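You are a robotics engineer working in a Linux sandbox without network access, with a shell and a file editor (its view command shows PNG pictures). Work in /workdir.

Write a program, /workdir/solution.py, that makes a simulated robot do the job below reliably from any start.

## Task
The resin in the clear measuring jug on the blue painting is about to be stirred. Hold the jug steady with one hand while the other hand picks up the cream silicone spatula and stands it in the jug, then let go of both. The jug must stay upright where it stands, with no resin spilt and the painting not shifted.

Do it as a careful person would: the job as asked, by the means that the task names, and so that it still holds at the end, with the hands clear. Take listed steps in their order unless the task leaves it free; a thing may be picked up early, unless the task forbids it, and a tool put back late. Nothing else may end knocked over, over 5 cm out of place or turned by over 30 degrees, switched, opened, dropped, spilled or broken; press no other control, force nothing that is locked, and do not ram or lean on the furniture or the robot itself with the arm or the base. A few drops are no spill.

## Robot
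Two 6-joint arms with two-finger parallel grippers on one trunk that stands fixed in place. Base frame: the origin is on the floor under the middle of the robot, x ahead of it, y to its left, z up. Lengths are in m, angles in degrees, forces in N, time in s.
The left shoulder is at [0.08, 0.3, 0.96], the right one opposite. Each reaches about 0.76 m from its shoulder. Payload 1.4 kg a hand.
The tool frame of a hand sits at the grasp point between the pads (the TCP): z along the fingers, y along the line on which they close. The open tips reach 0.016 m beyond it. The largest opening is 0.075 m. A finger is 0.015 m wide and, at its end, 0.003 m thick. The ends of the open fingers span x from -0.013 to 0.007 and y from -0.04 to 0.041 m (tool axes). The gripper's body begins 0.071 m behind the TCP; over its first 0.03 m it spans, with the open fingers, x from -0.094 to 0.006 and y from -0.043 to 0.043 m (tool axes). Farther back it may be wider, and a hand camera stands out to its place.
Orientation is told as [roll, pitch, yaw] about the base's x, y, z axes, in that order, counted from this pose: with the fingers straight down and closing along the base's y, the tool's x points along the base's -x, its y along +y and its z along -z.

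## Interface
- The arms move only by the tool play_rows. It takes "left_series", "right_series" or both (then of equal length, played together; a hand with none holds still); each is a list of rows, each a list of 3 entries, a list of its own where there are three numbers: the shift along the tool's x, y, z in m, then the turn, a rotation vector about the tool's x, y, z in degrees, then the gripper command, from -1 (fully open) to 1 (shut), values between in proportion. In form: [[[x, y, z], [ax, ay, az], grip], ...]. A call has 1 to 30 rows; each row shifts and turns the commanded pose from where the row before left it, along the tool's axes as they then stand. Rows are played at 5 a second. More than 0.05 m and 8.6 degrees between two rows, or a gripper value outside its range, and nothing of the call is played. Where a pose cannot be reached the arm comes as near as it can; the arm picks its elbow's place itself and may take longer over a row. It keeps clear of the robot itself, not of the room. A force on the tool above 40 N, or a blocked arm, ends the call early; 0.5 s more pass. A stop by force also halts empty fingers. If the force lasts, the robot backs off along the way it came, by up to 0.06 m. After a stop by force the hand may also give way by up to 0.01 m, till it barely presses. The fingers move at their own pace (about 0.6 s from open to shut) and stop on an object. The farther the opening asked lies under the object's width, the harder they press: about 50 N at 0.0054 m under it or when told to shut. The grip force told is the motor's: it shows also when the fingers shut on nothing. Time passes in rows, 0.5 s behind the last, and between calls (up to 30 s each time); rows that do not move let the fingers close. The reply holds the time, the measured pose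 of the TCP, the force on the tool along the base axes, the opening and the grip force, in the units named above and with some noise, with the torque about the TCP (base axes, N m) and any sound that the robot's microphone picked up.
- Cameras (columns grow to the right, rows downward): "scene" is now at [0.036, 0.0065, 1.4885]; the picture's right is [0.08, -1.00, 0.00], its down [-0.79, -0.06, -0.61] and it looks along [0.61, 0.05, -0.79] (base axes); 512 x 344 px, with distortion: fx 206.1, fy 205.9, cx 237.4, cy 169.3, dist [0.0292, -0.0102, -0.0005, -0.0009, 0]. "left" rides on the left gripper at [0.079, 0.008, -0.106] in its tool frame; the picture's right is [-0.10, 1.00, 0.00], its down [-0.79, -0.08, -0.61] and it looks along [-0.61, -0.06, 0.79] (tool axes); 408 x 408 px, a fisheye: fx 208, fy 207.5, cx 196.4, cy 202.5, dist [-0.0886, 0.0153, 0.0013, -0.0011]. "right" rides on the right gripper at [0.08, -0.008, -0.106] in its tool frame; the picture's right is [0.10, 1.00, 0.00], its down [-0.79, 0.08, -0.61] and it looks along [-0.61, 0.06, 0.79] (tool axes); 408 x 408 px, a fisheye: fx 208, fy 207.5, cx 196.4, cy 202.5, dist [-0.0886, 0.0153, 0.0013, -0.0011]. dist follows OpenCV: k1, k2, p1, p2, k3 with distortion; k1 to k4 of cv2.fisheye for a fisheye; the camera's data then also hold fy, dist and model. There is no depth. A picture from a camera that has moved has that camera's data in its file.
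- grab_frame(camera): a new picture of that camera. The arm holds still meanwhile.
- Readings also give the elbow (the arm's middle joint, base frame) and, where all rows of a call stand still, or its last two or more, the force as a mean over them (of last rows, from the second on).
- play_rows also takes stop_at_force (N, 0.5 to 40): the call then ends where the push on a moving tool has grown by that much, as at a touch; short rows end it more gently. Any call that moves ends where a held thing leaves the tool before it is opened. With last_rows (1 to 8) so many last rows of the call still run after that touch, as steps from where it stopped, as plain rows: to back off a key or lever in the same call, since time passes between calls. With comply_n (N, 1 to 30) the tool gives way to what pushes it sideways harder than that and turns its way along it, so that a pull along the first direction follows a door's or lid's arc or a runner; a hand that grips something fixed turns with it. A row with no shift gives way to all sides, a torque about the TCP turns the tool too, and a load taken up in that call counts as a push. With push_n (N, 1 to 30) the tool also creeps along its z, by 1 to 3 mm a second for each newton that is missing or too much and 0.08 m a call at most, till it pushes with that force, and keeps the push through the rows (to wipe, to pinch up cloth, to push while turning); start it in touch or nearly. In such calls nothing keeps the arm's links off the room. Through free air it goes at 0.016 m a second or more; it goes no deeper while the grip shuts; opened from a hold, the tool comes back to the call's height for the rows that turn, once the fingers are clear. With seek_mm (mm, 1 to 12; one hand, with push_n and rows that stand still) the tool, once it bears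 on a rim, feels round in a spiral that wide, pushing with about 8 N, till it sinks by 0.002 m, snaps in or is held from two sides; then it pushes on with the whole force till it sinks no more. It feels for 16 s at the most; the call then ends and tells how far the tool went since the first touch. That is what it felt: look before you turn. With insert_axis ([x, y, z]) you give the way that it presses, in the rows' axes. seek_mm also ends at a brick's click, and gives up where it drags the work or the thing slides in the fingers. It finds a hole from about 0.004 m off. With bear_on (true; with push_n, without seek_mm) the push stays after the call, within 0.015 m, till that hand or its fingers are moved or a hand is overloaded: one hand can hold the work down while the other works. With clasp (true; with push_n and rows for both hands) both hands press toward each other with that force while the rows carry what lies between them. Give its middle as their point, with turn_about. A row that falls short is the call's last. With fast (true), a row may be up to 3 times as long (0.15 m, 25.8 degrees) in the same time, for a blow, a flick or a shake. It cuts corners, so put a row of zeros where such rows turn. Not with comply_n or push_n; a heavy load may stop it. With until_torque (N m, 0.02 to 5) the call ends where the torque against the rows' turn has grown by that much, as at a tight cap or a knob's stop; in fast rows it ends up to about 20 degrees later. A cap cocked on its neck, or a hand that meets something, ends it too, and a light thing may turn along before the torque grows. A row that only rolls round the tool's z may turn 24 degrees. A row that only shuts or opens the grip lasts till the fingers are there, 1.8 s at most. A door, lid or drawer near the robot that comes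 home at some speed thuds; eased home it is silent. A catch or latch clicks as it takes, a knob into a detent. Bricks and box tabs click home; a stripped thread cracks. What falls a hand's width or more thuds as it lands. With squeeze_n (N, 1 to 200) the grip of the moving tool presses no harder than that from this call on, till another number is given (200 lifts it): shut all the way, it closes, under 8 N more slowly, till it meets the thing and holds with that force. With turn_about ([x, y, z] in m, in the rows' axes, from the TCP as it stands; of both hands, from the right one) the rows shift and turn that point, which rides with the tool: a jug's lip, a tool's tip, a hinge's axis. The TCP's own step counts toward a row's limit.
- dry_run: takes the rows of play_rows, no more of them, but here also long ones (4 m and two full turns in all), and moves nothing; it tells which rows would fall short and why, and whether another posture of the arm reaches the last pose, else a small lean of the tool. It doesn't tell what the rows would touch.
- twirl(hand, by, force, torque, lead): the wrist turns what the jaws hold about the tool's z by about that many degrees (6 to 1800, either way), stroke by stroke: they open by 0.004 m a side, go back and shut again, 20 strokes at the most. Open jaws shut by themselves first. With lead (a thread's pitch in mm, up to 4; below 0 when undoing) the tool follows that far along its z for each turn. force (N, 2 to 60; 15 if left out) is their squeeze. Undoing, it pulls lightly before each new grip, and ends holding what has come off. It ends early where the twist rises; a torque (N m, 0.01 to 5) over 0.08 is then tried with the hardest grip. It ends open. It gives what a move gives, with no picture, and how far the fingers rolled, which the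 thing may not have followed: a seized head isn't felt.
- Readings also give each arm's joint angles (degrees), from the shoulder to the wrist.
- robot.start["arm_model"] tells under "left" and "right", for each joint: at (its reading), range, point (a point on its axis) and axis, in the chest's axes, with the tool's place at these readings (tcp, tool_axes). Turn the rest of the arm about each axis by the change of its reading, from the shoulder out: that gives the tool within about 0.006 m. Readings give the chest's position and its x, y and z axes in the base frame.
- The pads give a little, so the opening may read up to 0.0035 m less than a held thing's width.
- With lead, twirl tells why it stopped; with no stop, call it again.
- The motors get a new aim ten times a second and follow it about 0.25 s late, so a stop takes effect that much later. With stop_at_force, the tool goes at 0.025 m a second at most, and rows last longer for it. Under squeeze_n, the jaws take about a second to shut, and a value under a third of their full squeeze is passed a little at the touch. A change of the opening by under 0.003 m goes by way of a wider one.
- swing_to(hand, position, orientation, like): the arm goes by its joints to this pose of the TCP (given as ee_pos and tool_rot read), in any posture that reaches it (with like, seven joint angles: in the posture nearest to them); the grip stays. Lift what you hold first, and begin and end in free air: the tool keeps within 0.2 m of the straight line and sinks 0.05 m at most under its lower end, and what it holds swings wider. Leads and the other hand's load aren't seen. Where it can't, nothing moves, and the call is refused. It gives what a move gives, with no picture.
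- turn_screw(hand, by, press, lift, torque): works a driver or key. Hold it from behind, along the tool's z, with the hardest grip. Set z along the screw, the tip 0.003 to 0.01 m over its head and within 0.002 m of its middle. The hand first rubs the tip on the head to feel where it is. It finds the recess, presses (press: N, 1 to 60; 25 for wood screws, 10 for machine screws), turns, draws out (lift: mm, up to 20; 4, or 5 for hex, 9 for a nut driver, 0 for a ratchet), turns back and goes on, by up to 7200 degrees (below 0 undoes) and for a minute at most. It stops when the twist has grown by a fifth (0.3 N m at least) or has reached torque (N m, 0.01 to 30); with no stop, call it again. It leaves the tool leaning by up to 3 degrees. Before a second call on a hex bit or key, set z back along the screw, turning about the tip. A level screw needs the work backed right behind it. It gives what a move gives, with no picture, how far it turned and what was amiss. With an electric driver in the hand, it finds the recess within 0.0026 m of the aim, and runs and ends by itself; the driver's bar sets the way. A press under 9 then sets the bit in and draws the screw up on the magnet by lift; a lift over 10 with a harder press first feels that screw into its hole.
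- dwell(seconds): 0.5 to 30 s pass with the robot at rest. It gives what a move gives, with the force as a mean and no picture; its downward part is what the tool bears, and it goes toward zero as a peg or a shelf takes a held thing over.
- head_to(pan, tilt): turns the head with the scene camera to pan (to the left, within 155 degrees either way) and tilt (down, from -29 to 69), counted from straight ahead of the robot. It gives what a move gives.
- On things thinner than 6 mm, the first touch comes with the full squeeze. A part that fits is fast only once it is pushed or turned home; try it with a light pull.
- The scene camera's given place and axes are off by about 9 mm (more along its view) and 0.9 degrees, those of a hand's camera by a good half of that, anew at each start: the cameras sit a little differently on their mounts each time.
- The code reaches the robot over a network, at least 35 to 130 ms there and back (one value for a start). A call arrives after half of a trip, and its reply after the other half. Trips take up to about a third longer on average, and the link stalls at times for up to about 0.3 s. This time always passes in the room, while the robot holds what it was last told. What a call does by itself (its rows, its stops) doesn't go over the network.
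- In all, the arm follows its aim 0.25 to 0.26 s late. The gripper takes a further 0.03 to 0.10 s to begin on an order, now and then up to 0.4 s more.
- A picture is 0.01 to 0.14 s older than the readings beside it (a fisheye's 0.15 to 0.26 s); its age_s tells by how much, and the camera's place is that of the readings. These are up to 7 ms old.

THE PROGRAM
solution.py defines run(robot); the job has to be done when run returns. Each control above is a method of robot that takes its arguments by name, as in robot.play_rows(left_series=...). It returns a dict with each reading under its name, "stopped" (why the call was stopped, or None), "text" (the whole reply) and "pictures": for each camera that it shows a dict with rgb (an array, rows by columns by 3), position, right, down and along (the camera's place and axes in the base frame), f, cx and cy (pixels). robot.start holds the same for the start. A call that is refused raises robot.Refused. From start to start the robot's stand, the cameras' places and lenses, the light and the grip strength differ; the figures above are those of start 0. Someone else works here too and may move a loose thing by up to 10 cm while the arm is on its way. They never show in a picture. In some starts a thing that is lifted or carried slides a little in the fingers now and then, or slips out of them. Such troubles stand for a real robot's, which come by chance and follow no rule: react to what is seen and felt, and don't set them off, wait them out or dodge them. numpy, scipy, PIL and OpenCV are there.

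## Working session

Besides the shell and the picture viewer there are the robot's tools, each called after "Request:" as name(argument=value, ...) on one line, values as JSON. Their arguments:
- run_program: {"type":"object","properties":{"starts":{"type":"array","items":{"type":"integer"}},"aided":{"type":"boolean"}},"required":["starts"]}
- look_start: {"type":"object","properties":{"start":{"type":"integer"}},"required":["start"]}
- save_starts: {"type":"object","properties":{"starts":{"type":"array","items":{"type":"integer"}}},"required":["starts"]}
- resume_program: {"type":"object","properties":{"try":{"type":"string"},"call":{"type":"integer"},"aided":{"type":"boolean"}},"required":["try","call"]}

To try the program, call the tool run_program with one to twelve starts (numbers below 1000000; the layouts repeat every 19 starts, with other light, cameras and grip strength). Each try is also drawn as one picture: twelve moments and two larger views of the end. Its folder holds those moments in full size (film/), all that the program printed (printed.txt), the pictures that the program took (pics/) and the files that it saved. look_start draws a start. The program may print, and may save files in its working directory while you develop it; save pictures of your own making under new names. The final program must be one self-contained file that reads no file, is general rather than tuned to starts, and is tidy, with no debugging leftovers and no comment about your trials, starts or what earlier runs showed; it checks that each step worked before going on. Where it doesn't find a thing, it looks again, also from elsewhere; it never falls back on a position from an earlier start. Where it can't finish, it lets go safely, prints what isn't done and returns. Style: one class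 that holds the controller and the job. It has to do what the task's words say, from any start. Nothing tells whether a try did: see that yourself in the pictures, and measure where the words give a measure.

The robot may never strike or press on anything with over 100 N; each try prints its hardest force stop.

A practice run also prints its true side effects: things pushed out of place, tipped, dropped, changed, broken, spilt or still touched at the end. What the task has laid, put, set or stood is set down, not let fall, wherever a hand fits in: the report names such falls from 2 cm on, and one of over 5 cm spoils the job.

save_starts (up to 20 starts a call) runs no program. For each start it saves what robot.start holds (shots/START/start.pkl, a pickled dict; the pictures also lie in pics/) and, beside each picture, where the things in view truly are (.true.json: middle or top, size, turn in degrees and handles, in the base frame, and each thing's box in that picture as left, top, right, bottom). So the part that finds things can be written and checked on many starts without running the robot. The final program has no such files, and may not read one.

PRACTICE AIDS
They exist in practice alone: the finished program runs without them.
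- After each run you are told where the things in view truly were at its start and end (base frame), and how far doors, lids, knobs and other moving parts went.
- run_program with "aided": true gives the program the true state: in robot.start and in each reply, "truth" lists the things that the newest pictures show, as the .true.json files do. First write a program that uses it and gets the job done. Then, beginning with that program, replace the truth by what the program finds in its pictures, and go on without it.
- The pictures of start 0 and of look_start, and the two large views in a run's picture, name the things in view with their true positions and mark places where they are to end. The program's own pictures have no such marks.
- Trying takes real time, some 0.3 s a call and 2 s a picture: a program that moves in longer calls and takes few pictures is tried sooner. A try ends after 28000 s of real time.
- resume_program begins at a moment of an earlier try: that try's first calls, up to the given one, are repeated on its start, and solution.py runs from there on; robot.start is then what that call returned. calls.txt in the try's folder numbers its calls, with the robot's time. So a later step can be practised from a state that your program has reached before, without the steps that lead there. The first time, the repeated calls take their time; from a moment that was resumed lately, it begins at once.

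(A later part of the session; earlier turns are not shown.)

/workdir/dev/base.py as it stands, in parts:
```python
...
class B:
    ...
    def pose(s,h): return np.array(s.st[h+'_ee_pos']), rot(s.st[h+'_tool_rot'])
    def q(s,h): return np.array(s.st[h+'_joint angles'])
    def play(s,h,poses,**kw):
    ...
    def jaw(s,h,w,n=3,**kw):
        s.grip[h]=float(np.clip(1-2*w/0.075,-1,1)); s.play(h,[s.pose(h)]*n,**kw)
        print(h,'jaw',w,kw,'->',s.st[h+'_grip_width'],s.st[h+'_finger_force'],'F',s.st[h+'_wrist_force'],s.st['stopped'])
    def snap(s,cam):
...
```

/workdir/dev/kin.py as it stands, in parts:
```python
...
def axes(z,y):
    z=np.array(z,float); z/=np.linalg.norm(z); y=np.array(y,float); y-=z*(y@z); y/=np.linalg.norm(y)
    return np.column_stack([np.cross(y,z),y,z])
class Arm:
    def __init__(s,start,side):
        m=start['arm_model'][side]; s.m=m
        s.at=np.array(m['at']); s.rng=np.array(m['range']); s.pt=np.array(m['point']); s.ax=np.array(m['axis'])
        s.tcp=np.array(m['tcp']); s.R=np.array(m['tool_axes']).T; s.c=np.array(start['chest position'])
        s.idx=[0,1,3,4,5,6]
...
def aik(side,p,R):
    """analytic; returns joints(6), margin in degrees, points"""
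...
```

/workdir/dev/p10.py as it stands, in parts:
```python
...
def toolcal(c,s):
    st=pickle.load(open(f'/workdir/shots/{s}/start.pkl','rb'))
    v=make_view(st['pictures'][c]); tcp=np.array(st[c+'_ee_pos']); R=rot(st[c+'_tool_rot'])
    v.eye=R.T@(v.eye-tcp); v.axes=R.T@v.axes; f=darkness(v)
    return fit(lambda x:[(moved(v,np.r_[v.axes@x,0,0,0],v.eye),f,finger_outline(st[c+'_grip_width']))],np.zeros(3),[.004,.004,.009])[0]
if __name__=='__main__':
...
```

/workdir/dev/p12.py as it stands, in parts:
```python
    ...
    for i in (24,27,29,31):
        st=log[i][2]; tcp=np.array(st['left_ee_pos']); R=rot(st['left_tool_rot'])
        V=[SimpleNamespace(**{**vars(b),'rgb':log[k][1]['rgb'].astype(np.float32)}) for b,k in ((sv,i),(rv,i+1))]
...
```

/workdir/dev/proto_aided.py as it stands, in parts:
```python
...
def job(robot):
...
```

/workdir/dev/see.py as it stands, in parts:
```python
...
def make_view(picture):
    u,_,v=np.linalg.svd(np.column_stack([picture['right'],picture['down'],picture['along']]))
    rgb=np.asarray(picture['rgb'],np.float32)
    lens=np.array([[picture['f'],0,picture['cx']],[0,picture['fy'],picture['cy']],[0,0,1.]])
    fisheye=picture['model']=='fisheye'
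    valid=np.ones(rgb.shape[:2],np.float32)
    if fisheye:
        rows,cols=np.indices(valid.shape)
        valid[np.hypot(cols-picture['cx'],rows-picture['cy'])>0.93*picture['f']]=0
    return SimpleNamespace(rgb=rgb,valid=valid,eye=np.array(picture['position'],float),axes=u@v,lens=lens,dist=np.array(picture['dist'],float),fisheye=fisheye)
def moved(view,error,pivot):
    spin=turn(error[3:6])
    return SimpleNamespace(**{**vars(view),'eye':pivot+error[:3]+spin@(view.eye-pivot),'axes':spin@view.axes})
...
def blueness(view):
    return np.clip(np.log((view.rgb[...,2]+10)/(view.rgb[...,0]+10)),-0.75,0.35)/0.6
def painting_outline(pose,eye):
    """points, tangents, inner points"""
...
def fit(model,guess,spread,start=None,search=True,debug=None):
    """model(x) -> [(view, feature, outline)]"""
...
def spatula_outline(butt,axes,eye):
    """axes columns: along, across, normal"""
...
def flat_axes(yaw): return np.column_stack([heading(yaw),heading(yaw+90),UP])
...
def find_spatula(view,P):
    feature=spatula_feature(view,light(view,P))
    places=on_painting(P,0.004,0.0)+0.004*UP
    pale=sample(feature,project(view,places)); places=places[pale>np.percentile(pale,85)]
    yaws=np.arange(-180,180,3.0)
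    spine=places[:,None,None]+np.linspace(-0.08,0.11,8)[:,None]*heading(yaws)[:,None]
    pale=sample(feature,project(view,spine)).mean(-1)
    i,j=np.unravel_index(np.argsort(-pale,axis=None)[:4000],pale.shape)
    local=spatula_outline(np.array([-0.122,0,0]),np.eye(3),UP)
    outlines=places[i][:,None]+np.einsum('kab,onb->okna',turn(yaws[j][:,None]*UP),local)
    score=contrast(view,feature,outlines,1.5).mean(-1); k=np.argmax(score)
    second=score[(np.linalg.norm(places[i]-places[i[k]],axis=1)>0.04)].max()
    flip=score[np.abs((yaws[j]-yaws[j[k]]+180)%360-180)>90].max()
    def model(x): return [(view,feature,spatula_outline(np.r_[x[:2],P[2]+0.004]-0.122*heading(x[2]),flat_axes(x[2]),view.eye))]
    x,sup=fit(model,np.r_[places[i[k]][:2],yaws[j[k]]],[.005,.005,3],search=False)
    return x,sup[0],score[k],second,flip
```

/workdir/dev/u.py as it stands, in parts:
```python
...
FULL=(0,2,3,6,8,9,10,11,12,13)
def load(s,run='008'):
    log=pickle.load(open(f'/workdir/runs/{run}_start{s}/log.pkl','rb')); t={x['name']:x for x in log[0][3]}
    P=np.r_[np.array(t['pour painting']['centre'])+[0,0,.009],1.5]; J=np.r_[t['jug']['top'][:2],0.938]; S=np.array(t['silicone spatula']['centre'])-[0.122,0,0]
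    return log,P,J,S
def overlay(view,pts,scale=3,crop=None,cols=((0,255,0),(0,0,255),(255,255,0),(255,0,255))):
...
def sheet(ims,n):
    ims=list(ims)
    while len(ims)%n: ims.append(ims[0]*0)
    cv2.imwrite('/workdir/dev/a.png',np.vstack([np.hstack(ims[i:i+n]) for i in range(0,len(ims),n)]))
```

View /workdir/dev/a.png

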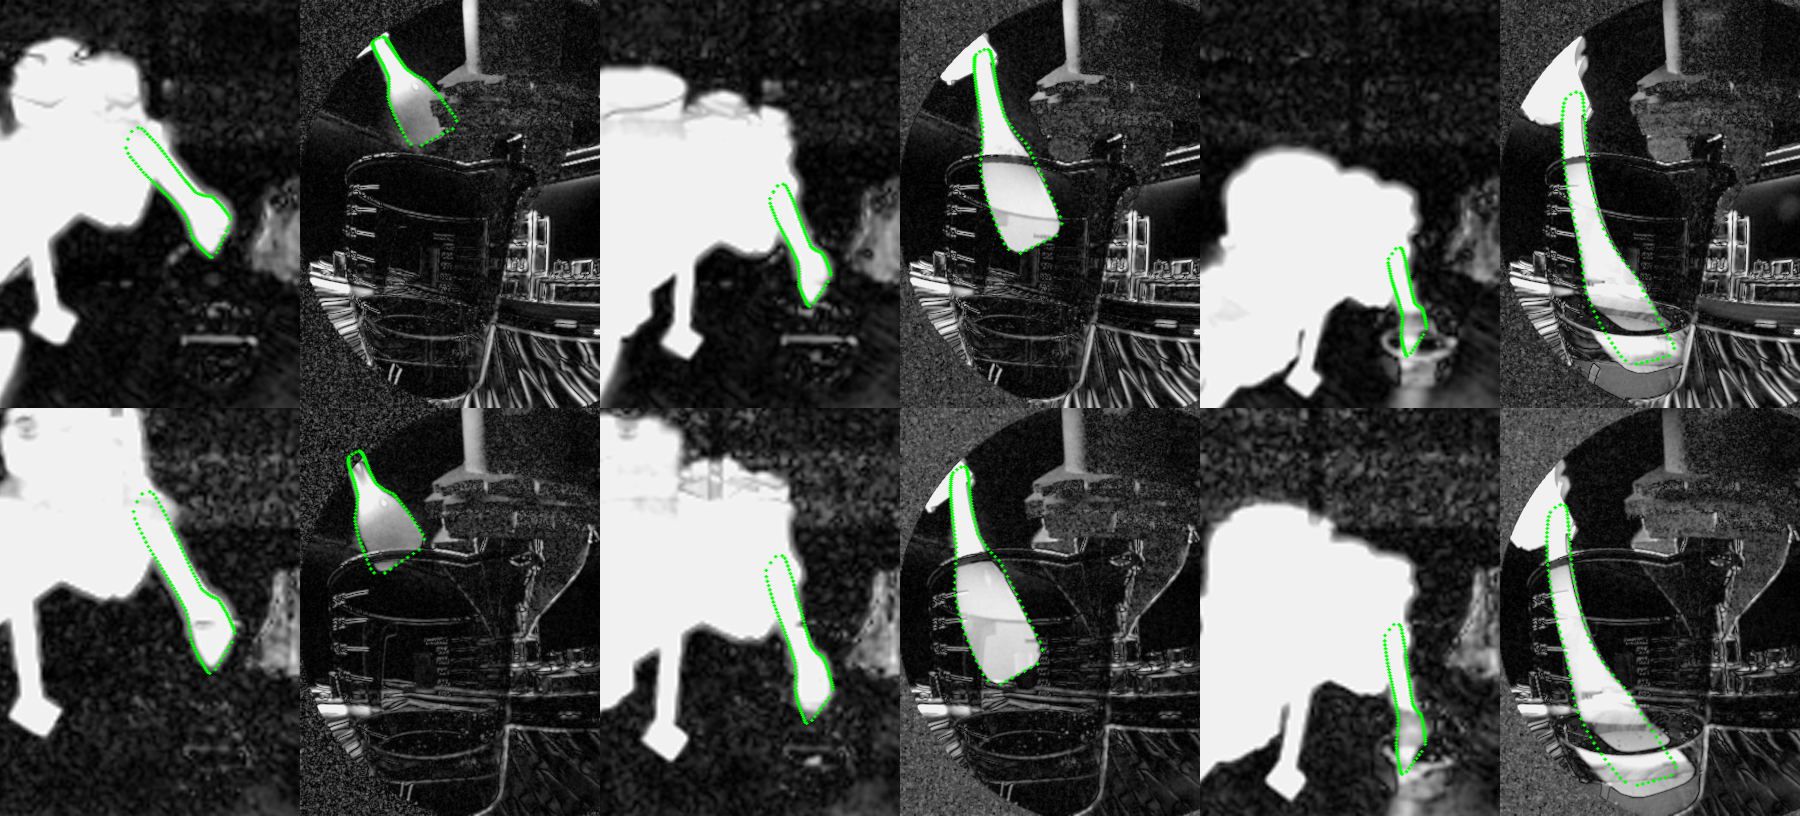

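```bash
cd /workdir; cat > dev/p13.py <<'E'
from u import *
from p10 import toolcal,lk
def pale(view):
    r,g,b=np.moveaxis(view.rgb,-1,0)
    return np.sqrt(np.clip(r+0.5*g-0.75*b,0,None)+20)/2.5
ims=[]
for s in FULL:
    log,P,J,S=load(s); M=toolcal('left',s); x0=np.zeros(6); o=[]
    for i in (11,13,15,17):
        c,p,st,_=log[i]; v=make_view(p); v.eye=v.eye+v.axes@M; tcp=np.array(st[c+'_ee_pos']); f=blueness(v); g=pale(v)
        def model(x):
            w=moved(v,x,tcp); return [(w,f,painting_outline(P,v.eye)),(w,g,spatula_outline(S+np.r_[x[6:8],0],flat_axes(x[8]),w.eye))]
        d={}
        x,sup=fit(model,np.r_[x0,0,0,0],([.007]*3+[3]*3+[.004,.004,1.5]) if i==11 else [.005]*3+[3 if i==13 else 1.5]*3+[.001,.001,.3],debug=d); x0=x[:6]
        o.append(f'{x[:3]*1000} {x[3:6]}'+(f' {x[6:]*[1000,1000,1]}' if i==11 else '')+f' {sup[0]:.2f} {sup[1]:.2f}')
        if s in (10,11) and i>11: ims.append(overlay(v,[d['at'],d['edge'][d['hit']]],2,(90,140,390,408)))
    t=[t for t in log[19][3] if t['name']=='silicone spatula']
    print(s,*o,sep=' | ')
sheet(ims,3)
E
cd dev; python p13.py
```

```text
0 | [-3.   3.9  1. ] [ 3.3 -1.5 -1.7] [-0.5  3.4 -0.4] 0.76 0.96 | [-0.8  2.   0.9] [ 2.  -2.9  0. ] 0.68 0.91 | [-0. -1.  2.] [ 1.7 -3.1  0.2] 0.48 0.91 | [ 0.1 -2.2  1.5] [ 1.8 -3.2  0.5] 0.49 0.84
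2 | [-2.5  3.4  0.1] [-0.9 -0.7  1.9] [-0.   2.6 -0.3] 0.78 0.95 | [-1.9  5.  -3.7] [-0.8  2.7  0.4] 0.40 0.91 | [-2.2  5.9 -3.8] [-0.8  2.1  0.6] 0.39 0.91 | [-1.7  4.4 -3.7] [-0.5  1.9  0.7] 0.53 0.87
3 | [-3.1  2.8 -0.4] [-1.2 -0.2  1.4] [-0.3  2.6 -0.3] 0.76 0.95 | [-0.3  3.4 -4.1] [-1.1  0.6  0.5] 0.59 0.92 | [ 1.5  3.1 -3.7] [-1.1  0.9  0.3] 0.38 0.92 | [ 1.2  1.4 -3.7] [-1.1  0.8  0.4] 0.37 0.89
6 | [-4.3  3.5  1.6] [-2.8 -0.8  1.4] [-0.1  3.9 -0.5] 0.75 0.95 | [-5.   4.9 -1.3] [-1.6  1.1  0.1] 0.54 0.94 | [-4.8  7.3  0.4] [-1.3  1.5 -0.2] 0.37 0.91 | [-5.   5.9 -0.3] [-1.2  1.7 -0. ] 0.39 0.90
8 | [-5.1  0.8  3.2] [-1.8 -1.1 -1.1] [-0.   3.8 -0.5] 0.78 0.94 | [-10.    1.8   6.4] [-0.6 -3.3 -1.7] 0.47 0.95 | [-11.    2.2   7.3] [-0.7 -3.1 -1.6] 0.41 0.90 | [-11.3   0.3   7.4] [-0.5 -3.1 -1.6] 0.44 0.91
9 | [-3.2  1.4  3.6] [-2.6 -2.5  1.1] [-1.5  4.1 -0.4] 0.74 0.95 | [-11.4   0.8   5.2] [-1.5 -2.  -0.3] 0.40 0.88 | [-11.9  -1.1   7. ] [-1.6 -2.2 -0.2] 0.41 0.83 | [-12.2  -2.5   7.5] [-1.5 -2.  -0. ] 0.36 0.89
10 | [-1.2  8.  -5.1] [0.4 1.8 0.9] [-1.1  2.5 -0.2] 0.75 0.90 | [  4.7   8.9 -11. ] [-0.6  3.   0.1] 0.37 0.90 | [  4.8  10.6 -10.7] [-0.6  2.8  0.2] 0.39 0.90 | [  5.2   9.5 -11.4] [-0.1  2.7  0.2] 0.38 0.85
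11 | [-1.4  7.3 -5. ] [-0.4  2.6  1.6] [ 0.4  0.8 -0.1] 0.74 0.94 | [ 5.1 10.5 -9.4] [-1.1  3.2 -0.2] 0.35 0.93 | [  5.1  11.9 -12.2] [-1.2  3.7 -0.5] 0.38 0.87 | [  5.9   9.8 -13.4] [-1.   3.7 -0.4] 0.39 0.82
12 | [-2.7  3.9 -1.2] [ 1.  -0.8 -1.1] [-0.8  3.7 -0.4] 0.75 0.92 | [-1.   0.9 -1.8] [ 1.1 -0.6  0.4] 0.45 0.93 | [-1.4  0.4 -1.1] [ 1.4 -0.8  0.4] 0.43 0.87 | [-1.4 -3.1 -1.3] [ 1.6 -1.   0.4] 0.47 0.84
13 | [-5.2  0.5  2.7] [ 0.2 -2.2 -2. ] [ 0.4  2.5 -0.3] 0.82 0.93 | [-7.   0.5  5.4] [ 0.9 -3.2 -1.3] 0.55 0.92 | [-7.4 -0.4  4.4] [ 1.1 -3.2 -1.3] 0.54 0.92 | [-7.6 -1.2  3.6] [ 1.1 -2.9 -1.2] 0.59 0.87
```

View /workdir/dev/a.png

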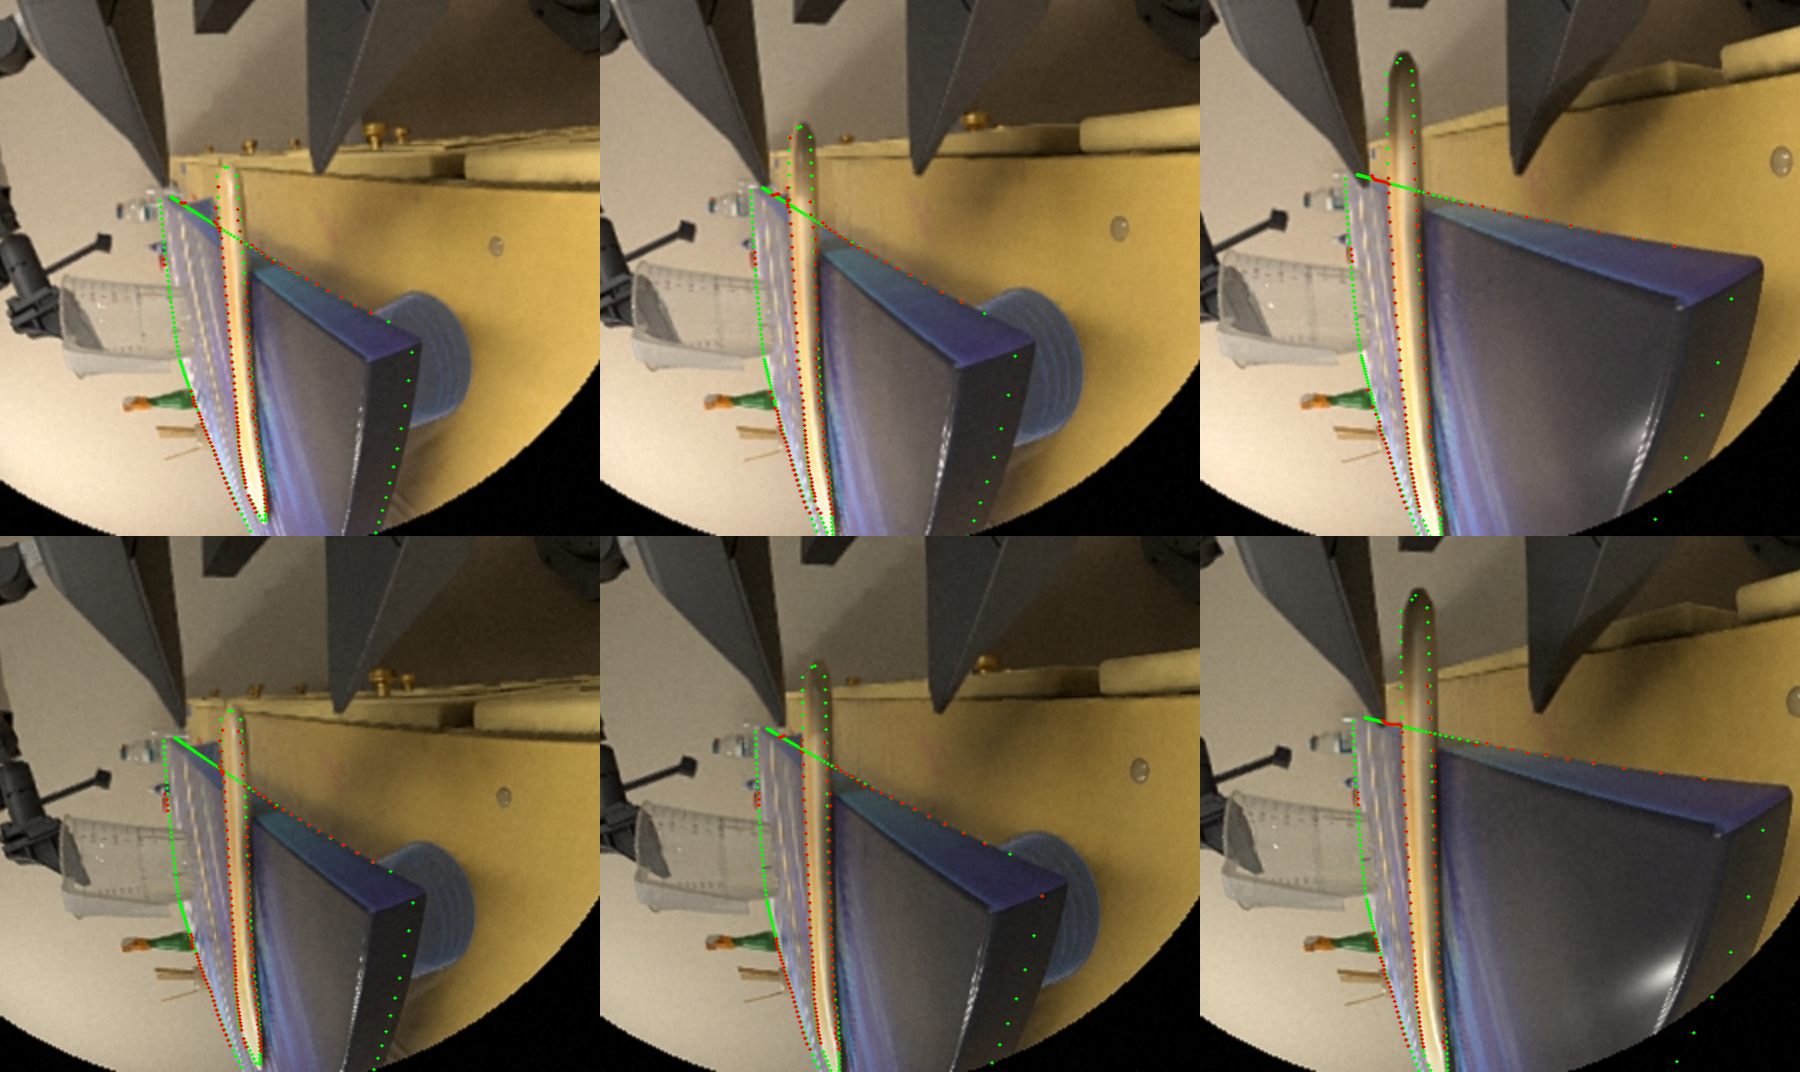

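```bash
cd /workdir; cat > dev/job.py <<'E'
"""Hold the measuring jug by its rim and stand the spatula in it.

Things are found by fitting their outlines to the pictures. The painting is the common landmark: the
head camera fixes its place, and each hand camera is registered against it, which tells how far that
hand really is from where its motors read. Lengths are in m and angles in degrees.
"""
from itertools import product
from types import SimpleNamespace

import cv2
import numpy as np
from scipy import ndimage
from scipy.spatial.transform import Rotation

UP = np.array([0.0, 0.0, 1.0])
SIDES = {"left": 1, "right": -1}

# The robot. Points of the hand are in tool axes; FINGER is a finger's silhouette from its own camera.
JOINTS = [0, 1, 3, 4, 5, 6]
SHOULDER, SHOULDER_OFFSET = np.array([0.06, 0.3, 0.0]), 0.02
UPPER_ARM, FOREARM, WRIST_LINK, ELBOW_OFFSET = 0.264, 0.2522, 0.074, 13.75
WRIST_TO_TCP = np.array([0.044, 0.0, 0.1665])
FULL_OPENING = 0.075
FINGER = np.array([[-43.1, 1.7, -28], [-19.8, 0.3, 0], [-6.1, -0.4, 12], [5.1, 0.2, 15.5],
                   [5.3, 2.6, 15.5], [6.5, 4.2, 0], [7.1, 7.9, -18], [6.8, 16.3, -36]]) / 1000
HAND_BALLS = np.array([[0.075, 0, -0.118, 0.022], [-0.02, 0.035, -0.065, 0.03], [-0.02, -0.035, -0.065, 0.03],
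                       [-0.06, 0, -0.095, 0.045], [-0.044, 0, -0.15, 0.04]])

# The things. Colours are relative to the painting's mean colour, which stands for the light.
PAINTING_SIZE = (0.305, 0.61, 0.018)
JUG_HEIGHT, JUG_FOOT, JUG_WALL, JUG_RIM, JUG_FLOOR = 0.140, 0.045, 0.062, 0.0645, 0.004
JUG_FLARE = (JUG_WALL - JUG_FOOT) / JUG_HEIGHT
JUG_HANDLE = np.linspace([0.099, 0.125], [0.115, 0.035], 12)
JUG_GREY = np.array([1.04, 0.985, 0.81])
SPATULA_LENGTH, SPATULA_THICKNESS = 0.244, 0.008
SPATULA_SHAPE = np.array([[0, 4], [3, 8], [10, 10.5], [40, 11.8], [100, 10.5], [135, 11], [155, 16],
                          [170, 21.5], [200, 23.5], [236, 23.5], [242, 20], [244, 15]]) / 1000
WOOD, CREAM = np.array([1.78, 1.52, 0.93]), np.array([1.87, 1.8, 1.43])

# The grip on the spatula: its distance from the handle's end, and the jaws' opening before it.
GRIP_INSET, GRIP_OPENING = 0.02, 0.05


def heading(azimuth, dip=0.0):
    """Unit vectors with this azimuth, pointing this far below the horizontal."""
    azimuth, dip = np.broadcast_arrays(np.radians(azimuth), np.radians(dip))
    return np.stack([np.cos(azimuth) * np.cos(dip), np.sin(azimuth) * np.cos(dip), -np.sin(dip)], -1)


def bearing(vector):
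    return np.degrees(np.arctan2(vector[..., 1], vector[..., 0]))


def wrap(angle):
    return (angle + 180) % 360 - 180


def turn(rotation_vector):
    return Rotation.from_rotvec(rotation_vector, degrees=True).as_matrix()


def turn_vector(matrix):
    return Rotation.from_matrix(matrix).as_rotvec(degrees=True)


def aim(azimuth, dip):
    """Tool axes with the fingers pointing this way, the jaws level and the camera underneath."""
    return np.column_stack([heading(azimuth, dip + 90), heading(azimuth + 90), heading(azimuth, dip)])


class SpatulaInJug:
    """The controller and the job. A step that fails raises RuntimeError and is tried again."""

    def __init__(self, robot):
        self.robot = robot
        self.state = robot.start
        self.opening = {hand: FULL_OPENING for hand in SIDES}
        self.way_out = {hand: [] for hand in SIDES}
        self.mount = {camera: np.zeros(3) for camera in SIDES}
        self.error = {camera: np.zeros(6) for camera in ("scene", *SIDES)}
        self.holder, self.picker = "right", "left"
        self.painting = self.painting_yaw = self.jug = self.handle_yaw = None
        self.butt = self.spatula_yaw = self.in_hand = self.way_back = self.standing = None
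        self.backdrop = {}

    # ---------------------------------------------------------------- arms

    def pose(self, hand):
        """The tool's position and axes as the motors read them."""
        angles = Rotation.from_euler("xyz", self.state[hand + "_tool_rot"], degrees=True)
        return np.array(self.state[hand + "_ee_pos"]), angles.as_matrix() @ np.diag([-1.0, 1.0, -1.0])

    def shoulder(self, hand):
        return self.state["chest position"] + SHOULDER * [1, SIDES[hand], 1]

    def solve(self, hand, position, axes):
        """Joint angles for a pose, and their least distance from a limit (below 0: out of reach)."""
        wrist = position - axes @ WRIST_TO_TCP - self.shoulder(hand)
        azimuth, fingers = bearing(wrist), axes[:, 2]
        across = heading(azimuth + 90)
        dip = np.arctan2(-fingers[2], fingers @ heading(azimuth))
        out = np.hypot(*wrist[:2]) - SHOULDER_OFFSET - WRIST_LINK * np.cos(dip)
        high = wrist[2] + WRIST_LINK * np.sin(dip)
        cosine = (out ** 2 + high ** 2 - UPPER_ARM ** 2 - FOREARM ** 2) / (2 * UPPER_ARM * FOREARM)
        bend = np.arccos(np.clip(cosine, -1, 1))
        lift = np.arctan2(out, high) - np.arctan2(FOREARM * np.sin(bend), UPPER_ARM + FOREARM * np.cos(bend))
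        under = heading(azimuth, np.degrees(dip) + 90)
        roll = np.arctan2(axes[:, 0] @ np.cross(fingers, under), axes[:, 0] @ under)
        side = SIDES[hand]
        angles = np.degrees([0, lift, bend, dip - lift - bend, side * np.arcsin(fingers @ across), -side * roll])
        angles += [-side * azimuth, 0, ELBOW_OFFSET, 90 - ELBOW_OFFSET, 90, 0]
        low, top = np.array(self.robot.start["arm_model"][hand]["range"])[JOINTS].T
        return angles, min((angles - low).min(), (top - angles).min(), 300 * (0.99 - cosine))

    def margin(self, hand, position, axes):
        """How well a place in the room is within this hand's reach."""
        return self.solve(hand, position - self.error[hand][:3], axes)[1]

    def forward(self, hand, angles):
        model = self.robot.start["arm_model"][hand]
        spin, shift = np.eye(3), np.array(self.state["chest position"])
        for joint, angle in zip(JOINTS, angles):
            point, axis = np.array(model["point"][joint]), np.array(model["axis"][joint])
            step = turn(axis * (angle - model["at"][joint]))
            shift, spin = shift + spin @ (point - step @ point), spin @ step
        return shift + spin @ model["tcp"], spin @ np.transpose(model["tool_axes"])

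    def play(self, hand, poses, **options):
        """Lead the tool through these poses. Returns whether a touch asked for by the options ended it."""
        position, axes = self.pose(hand)
        grip = 1 - 2 * self.opening[hand] / FULL_OPENING
        rows = []
        for next_position, next_axes in poses + poses[-1:]:
            rows.append([(axes.T @ (next_position - position)).tolist(), turn_vector(axes.T @ next_axes).tolist(), grip])
            position, axes = next_position, next_axes
        for first in range(0, len(rows), 30):
            self.state = self.robot.play_rows(**{hand + "_series": rows[first:first + 30]}, **options)
            if hand == self.picker and self.way_back and not self.has_spatula():
                self.way_back = None
                raise RuntimeError("the spatula slipped out of the fingers")
            if self.state["stopped"] and "stop_at_force" not in options:
                raise RuntimeError(f"the {hand} arm was stopped: {self.state['stopped']}")
            if self.state["stopped"]:
                return True
        return False

    def go(self, hand, position, axes, step=0.02, tries=1, **options):
        """Move straight to a place in the room; further tries take up what the soft joints fall short."""
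        target = position - self.error[hand][:3]
        for _ in range(tries):
            start, start_axes = self.pose(hand)
            spin = turn_vector(axes @ start_axes.T)
            count = int(max(np.linalg.norm(target - start) / step, np.linalg.norm(spin) / 5)) + 1
            shares = np.arange(1, count + 1) / count
            if self.play(hand, [(start + s * (target - start), turn(s * spin) @ start_axes) for s in shares], **options):
                return True
            if np.linalg.norm(self.pose(hand)[0] - target) < 0.002:
                break
        return False

    def swing(self, hand, position, axes):
        """Move by the joints to a place in the room, through free air."""
        goal, margin = self.solve(hand, position - self.error[hand][:3], axes)
        if margin < -4:
            raise RuntimeError(f"a pose is out of the {hand} arm's reach")
        start = np.array(self.state[hand + "_joint angles"])[JOINTS]
        path = [self.forward(hand, angles) for angles in np.linspace(start, goal, 21)]
        pace = max(max(np.linalg.norm(b[0] - a[0]) / 0.025, np.linalg.norm(turn_vector(a[1].T @ b[1])) / 6)
                   for a, b in zip(path, path[1:]))
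        self.play(hand, [self.forward(hand, angles) for angles in np.linspace(start, goal, int(20 * pace) + 2)[1:]])

    def jaws(self, hand, opening, **options):
        self.opening[hand] = opening
        self.play(hand, [self.pose(hand)] * 3, **options)

    def true_pose(self, hand):
        """The tool's place in the room, with its axes as read."""
        position, axes = self.pose(hand)
        return position + self.error[hand][:3], axes

    def rest(self, hand):
        """Swing to where the hand is clear of everything and out of the head camera's view."""
        self.swing(hand, self.shoulder(hand) + [0.27, 0, 0.14] + self.error[hand][:3], aim(0, 45))

    def withdraw(self, hand):
        """Open the jaws, leave by the way noted for it and rest."""
        if self.opening[hand] == 0:
            self.jaws(hand, 0.04)
        while self.way_out[hand]:
            self.go(hand, *self.way_out[hand].pop(), step=0.015, tries=2)
        self.rest(hand)

    # ---------------------------------------------------------------- cameras

    @staticmethod
    def view_of(picture):
        left, _, right = np.linalg.svd(np.column_stack([picture["right"], picture["down"], picture["along"]]))
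        rgb, fisheye = np.asarray(picture["rgb"], np.float32), picture["model"] == "fisheye"
        rows, columns = np.indices(rgb.shape[:2])
        lit = np.hypot(columns - picture["cx"], rows - picture["cy"]) < (0.93 * picture["f"] if fisheye else np.inf)
        lens = np.array([[picture["f"], 0, picture["cx"]], [0, picture["fy"], picture["cy"]], [0, 0, 1.0]])
        return SimpleNamespace(rgb=rgb, valid=lit.astype(np.float32), eye=np.array(picture["position"], float),
                               axes=left @ right, lens=lens, dist=np.array(picture["dist"], float), fisheye=fisheye)

    def look(self, camera):
        """A new picture, with the camera's place as the readings give it."""
        view = self.view_of(self.robot.grab_frame(camera=camera)["pictures"][camera])
        view.camera, view.pivot = camera, view.eye
        if camera in SIDES:
            view.eye, view.pivot = view.eye + view.axes @ self.mount[camera], self.pose(camera)[0]
        return view

    def placed(self, view, error=None):
        """The view with its error (a shift and a turn about its pivot) taken out."""
        error = self.error[view.camera] if error is None else error
        spin = turn(error[3:6])
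        eye = view.pivot + error[:3] + spin @ (view.eye - view.pivot)
        return SimpleNamespace(**{**vars(view), "eye": eye, "axes": spin @ view.axes})

    @staticmethod
    def project(view, points):
        x, y, z = np.moveaxis((points - view.eye) @ view.axes, -1, 0)
        k = view.dist
        if view.fisheye:
            radius = np.hypot(x, y) + 1e-12
            angle = np.arctan2(radius, z)
            square = np.minimum(angle ** 2, 1.9)
            gain = angle * (1 + square * np.polyval(k[::-1], square)) / radius
            u, v = x * gain, y * gain
        else:
            x, y = x / np.maximum(z, 1e-3), y / np.maximum(z, 1e-3)
            square = np.minimum(x * x + y * y, 3.0)
            gain = 1 + square * (k[0] + square * (k[1] + square * k[4]))
            u = x * gain + 2 * k[2] * x * y + k[3] * (square + 2 * x * x)
            v = y * gain + 2 * k[3] * x * y + k[2] * (square + 2 * y * y)
        return np.stack([u, v], -1) * np.diag(view.lens)[:2] + view.lens[:2, 2]

    @staticmethod
    def sample(image, pixels):
        return ndimage.map_coordinates(image, [pixels[..., 1], pixels[..., 0]], order=1)

    def colours(self, view, points):
        pixels = self.project(view, points)
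        pixels = pixels[self.sample(view.valid, pixels) > 0.99]
        if not len(pixels):
            raise RuntimeError(f"the work is out of the {view.camera} camera's view")
        return np.stack([self.sample(channel, pixels) for channel in np.moveaxis(view.rgb, -1, 0)], -1)

    # Cues: pictures that are higher inside a thing than around it, by about 1 or more.

    @staticmethod
    def blueness(view):
        return np.clip(np.log((view.rgb[..., 2] + 10) / (view.rgb[..., 0] + 10)), -0.75, 0.35) / 0.6

    @staticmethod
    def darkness(view):
        return -np.sqrt(np.minimum(view.rgb[..., 0], 160)) / 2.5

    @staticmethod
    def paleness(view):
        return np.sqrt(np.maximum(view.rgb @ [1, 0.5, -0.75], 0) + 20) / 2.5

    @staticmethod
    def colour_gap(view, colour, brightness_weight):
        ratio = (cv2.GaussianBlur(view.rgb, (0, 0), 0.6) + 10) / (np.minimum(colour, 255) + 10)
        red, green, blue = np.moveaxis(np.log(ratio), -1, 0)
        return np.sqrt((blue - red) ** 2 + (2 * green - red - blue) ** 2 + (brightness_weight * green) ** 2)

    @staticmethod
    def novelty(view, backdrop):
        now, before = (np.log(cv2.GaussianBlur(each.rgb, (0, 0), 0.7) + 15) for each in (view, backdrop))
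        change = now - before - np.median((now - before)[view.valid > 0], axis=0)
        gap = np.sqrt(change.mean(-1) ** 2 + 12 * change.var(-1))
        return 1.2 * np.log(np.minimum(gap, 0.6) + 0.08)

    # ---------------------------------------------------------------- outlines
    # An outline holds points of a silhouette, and for each one a point further along and one inside.

    @staticmethod
    def finger_outline(opening):
        line = np.concatenate([a + (b - a) * (np.arange(n)[:, None] + 0.5) / n
                               for a, b, n in zip(FINGER, FINGER[1:], (12, 6, 3, 3, 8, 8, 8))])
        finger = np.array([line, line + 0.1 * np.gradient(line, axis=0), 0.99 * line + [0, 3e-5, -1e-4]])
        finger += [0, opening / 2, 0]
        return np.concatenate([finger, finger * [1, -1, 1]], 1)

    @staticmethod
    def painting_outline(top, yaw, eye):
        parts = []
        for side in range(4):
            outward, along = heading(yaw + 90 * side), heading(yaw + 90 * side + 90)
            half, span = PAINTING_SIZE[side % 2] / 2, PAINTING_SIZE[1 - side % 2] / 2
            drop = PAINTING_SIZE[2] * ((eye - top) @ outward > half) * UP
            line = top + half * outward - drop + np.linspace(-0.96, 0.96, int(200 * span))[:, None] * span * along
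            parts.append((line, line + 0.001 * along, line - 0.005 * outward + 0.3 * drop))
        return np.concatenate(parts, 1)

    @staticmethod
    def jug_outline(foot, eye):
        """The two walls (24 points each), the foot and the rim, for one or many places of the jug."""
        foot = foot[..., None, :]
        facing, height = bearing(eye - foot), (eye - foot)[..., 2]
        distance = np.linalg.norm((eye - foot)[..., :2], axis=-1)
        half = np.degrees(np.arccos(np.clip((JUG_FOOT + JUG_FLARE * height) / distance, 0, 0.95)))
        rise = np.linspace(0.004, JUG_HEIGHT - 0.008, 24)[:, None]
        parts = []
        for outward in (heading(facing - half), heading(facing + half)):
            line = foot + (JUG_FOOT + JUG_FLARE * rise) * outward + rise * UP
            parts.append((line, line + 0.001 * (UP + JUG_FLARE * outward), line - 0.005 * outward))
        arc = facing + half * np.linspace(-0.8, 0.8, 16)
        line = foot + JUG_FOOT * heading(arc)
        parts.append((line, line + 0.001 * heading(arc + 90), line + 0.005 * UP))
        above = height > JUG_HEIGHT
        arc = facing + 180 * above + np.where(above, 180 - half, half) * np.linspace(-0.85, 0.85, 24)
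        line = foot + JUG_RIM * heading(arc) + JUG_HEIGHT * UP
        parts.append((line, line + 0.001 * heading(arc + 90), line - 0.005 * UP))
        return np.concatenate(parts, -2)

    @staticmethod
    def spatula_outline(butt, axes, eye, hidden=0.004):
        """The spatula's axes run along it, across it and through it; the first part may be hidden."""
        along = np.linspace(hidden, SPATULA_LENGTH - 0.006, 48)
        radii = np.c_[np.interp(along, *SPATULA_SHAPE.T),
                      np.interp(along, [0.19, SPATULA_LENGTH], [SPATULA_THICKNESS / 2, SPATULA_THICKNESS / 4])]
        spine = butt + along[:, None] * axes[:, 0]
        grazing = ((eye - spine) @ axes)[:, [2, 1]] * [-1, 1] * radii
        out = (grazing / np.linalg.norm(grazing, axis=1, keepdims=True) * radii) @ axes[:, 1:].T
        parts = [(line, line + 0.1 * np.gradient(line, axis=0), spine) for line in (spine - out, spine + out)]
        line = butt + SPATULA_LENGTH * axes[:, 0] + np.linspace(-0.015, 0.015, 9)[:, None] * axes[:, 1]
        parts.append((line, line + 0.001 * axes[:, 1], line - 0.003 * axes[:, 0]))
        return np.concatenate(parts, 1)

    # ---------------------------------------------------------------- fitting

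    def normals(self, view, outline):
        """An outline's pixels and its outward directions in the picture."""
        pixels, ahead, inside = self.project(view, outline)
        normal = (ahead - pixels)[..., ::-1] * [1, -1]
        normal *= np.where(((pixels - inside) * normal).sum(-1, keepdims=True) < 0, -1, 1)
        return pixels, normal / (np.linalg.norm(normal, axis=-1, keepdims=True) + 1e-12)

    def contrast(self, view, cue, outline):
        """The mean step of the cue across each of many outlines."""
        pixels, normal = self.normals(view, outline)
        step = self.sample(cue, pixels - 1.4 * normal) - self.sample(cue, pixels + 1.4 * normal)
        return (np.tanh(step) * self.sample(view.valid, pixels)).mean(-1)

    def edges(self, model, values, spread, reach, blur):
        """Edge strengths across the outlines, in half pixels, and how each value moves the outlines."""
        steps = np.arange(-reach - 3 * blur, reach + 3 * blur + 0.1, 0.5)
        trim = slice(int(6 * blur), len(steps) - int(6 * blur))
        strengths, pixels, normals, seen = [], [], [], []
        for view, cue, outline in model(values):
            at, normal = self.normals(view, outline)
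            grid = at[:, None] + steps[:, None] * normal[:, None]
            strength = -5 * blur * ndimage.gaussian_filter1d(self.sample(cue, grid), 2 * blur, order=1)
            valid = ndimage.minimum_filter1d(self.sample(view.valid, grid), int(8 * blur) + 1) > 0.99
            strengths.append((strength * valid)[:, trim])
            pixels.append(at)
            normals.append(normal)
            seen.append(valid[:, len(steps) // 2])
        pixels, normals = np.concatenate(pixels), np.concatenate(normals)
        nudged = [np.concatenate([self.project(view, outline[0]) for view, _, outline in model(values + nudge)])
                  for nudge in 1e-3 * np.diag(spread)]
        return np.concatenate(strengths), 1e3 * ((nudged - pixels) * normals).sum(-1).T, seen

    def fit(self, model, guess, spread, search=True):
        """Find the values, about spread from guess, that lay the model's outlines on edges of their cues.

        The model turns values into a list of (view, cue, outline). Returns the values and, for each
        outline, the share of its visible points that lie on an edge.
        """
        guess, spread = np.array(guess, float), np.array(spread, float)
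        state, unit, random = np.zeros(len(guess)), np.eye(len(guess)), np.random.default_rng(0)
        for reach, blur, scatter in ((40, 2, 1.2), (12, 1, 0.3)) if search else ():
            strength, slope, _ = self.edges(model, guess + state * spread, spread, reach, blur)
            strength = np.pad(np.tanh(strength), ((0, 0), (1, 1)))
            mean, covariance = 0 * state, scatter ** 2 * unit
            for width in reach / 4 * 0.7 ** np.arange(14):
                smooth = ndimage.gaussian_filter1d(strength, max(width, 0.1))
                smooth /= max(np.percentile(smooth.max(1), 90), 0.1)
                draws = random.multivariate_normal(mean, covariance, 1500)
                columns = np.rint(2 * (draws @ slope.T + reach) + 1).clip(0, smooth.shape[1] - 1).astype(int)
                score = smooth[np.arange(len(smooth)), columns].sum(1) - 0.5 * ((state + draws) ** 2).sum(1)
                best = draws[np.argsort(score)[-120:]]
                mean, covariance = best.mean(0), 1.1 * np.cov(best.T) + 1e-8 * unit
            state = state + mean
        for reach in (4, 3, 2, 2):
            strength, slope, seen = self.edges(model, guess + state * spread, spread, reach, 1)
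            steps = np.arange(-reach, reach + 0.1, 0.5)
            peak = np.argmax(strength * np.exp(-0.5 * (steps / reach) ** 2), 1).clip(1, len(steps) - 2)
            before, top, after = (strength[np.arange(len(peak)), peak + shift] for shift in (-1, 0, 1))
            offset = steps[peak] + np.clip(0.25 * (before - after) / np.minimum(before - 2 * top + after, -1e-6), -1, 1)
            change = 0 * state
            for _ in range(5):
                miss = offset - slope @ change
                weighted = slope.T * np.tanh(np.maximum(top, 0)) ** 2 / (1 + (miss / (0.3 * reach)) ** 2)
                change = np.linalg.solve(weighted @ slope + unit, weighted @ offset - state)
            state = state + change
        hits = np.split((top > 0.3) & (np.abs(miss) < 1.5), np.cumsum([len(part) for part in seen])[:-1])
        return guess + state * spread, [hit.sum() / max(part.sum(), 20) for hit, part in zip(hits, seen)]

    # ---------------------------------------------------------------- finding things

    def calibrate(self, hand, view):
        """Find how the hand's camera sits on its mount, from the fingers. Returns whether they were seen."""
        position, axes = self.pose(hand)
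        cue, outline = self.darkness(view), position + self.finger_outline(self.state[hand + "_grip_width"]) @ axes.T
        shift, (support,) = self.fit(lambda x: [(view, cue, outline - view.axes @ x)], np.zeros(3), [0.004, 0.004, 0.01])
        if support > 0.7:
            self.mount[hand] = shift
        return support > 0.7

    def find_painting(self, view):
        """Fix the painting's place and the head camera's slant. Returns whether it was seen."""
        cue = self.blueness(view)
        blue = ndimage.binary_opening(cue > 0.15, np.ones((3, 3)))
        patches, count = ndimage.label(ndimage.uniform_filter(blue.astype(float), 21) > 0.15)
        if not count:
            return False
        pixels = np.argwhere(blue & (patches == 1 + np.argmax(np.bincount(patches.ravel())[1:])))[:, ::-1]
        if len(pixels) < 500:
            return False
        flat = cv2.undistortPoints(pixels.astype(float).reshape(-1, 1, 2), view.lens, view.dist).reshape(-1, 2)
        rays = np.c_[flat, np.ones(len(flat))] @ view.axes.T
        middle, size, angle = cv2.minAreaRect((rays[:, :2] / np.maximum(-rays[:, 2:], 0.1)).astype(np.float32))
        top = view.eye + PAINTING_SIZE[1] / max(size) * np.r_[middle, -1]
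        yaw = (angle + 90 * (size[0] > size[1]) + 90) % 180 - 90

        def model(x):
            return [(self.placed(view, np.r_[0, 0, 0, x[4:], 0]), cue, self.painting_outline(x[:3], x[3], view.eye))]

        x, (support,) = self.fit(model, np.r_[top, yaw, 0, 0], [0.03, 0.03, 0.03, 3, 0.6, 0.6])
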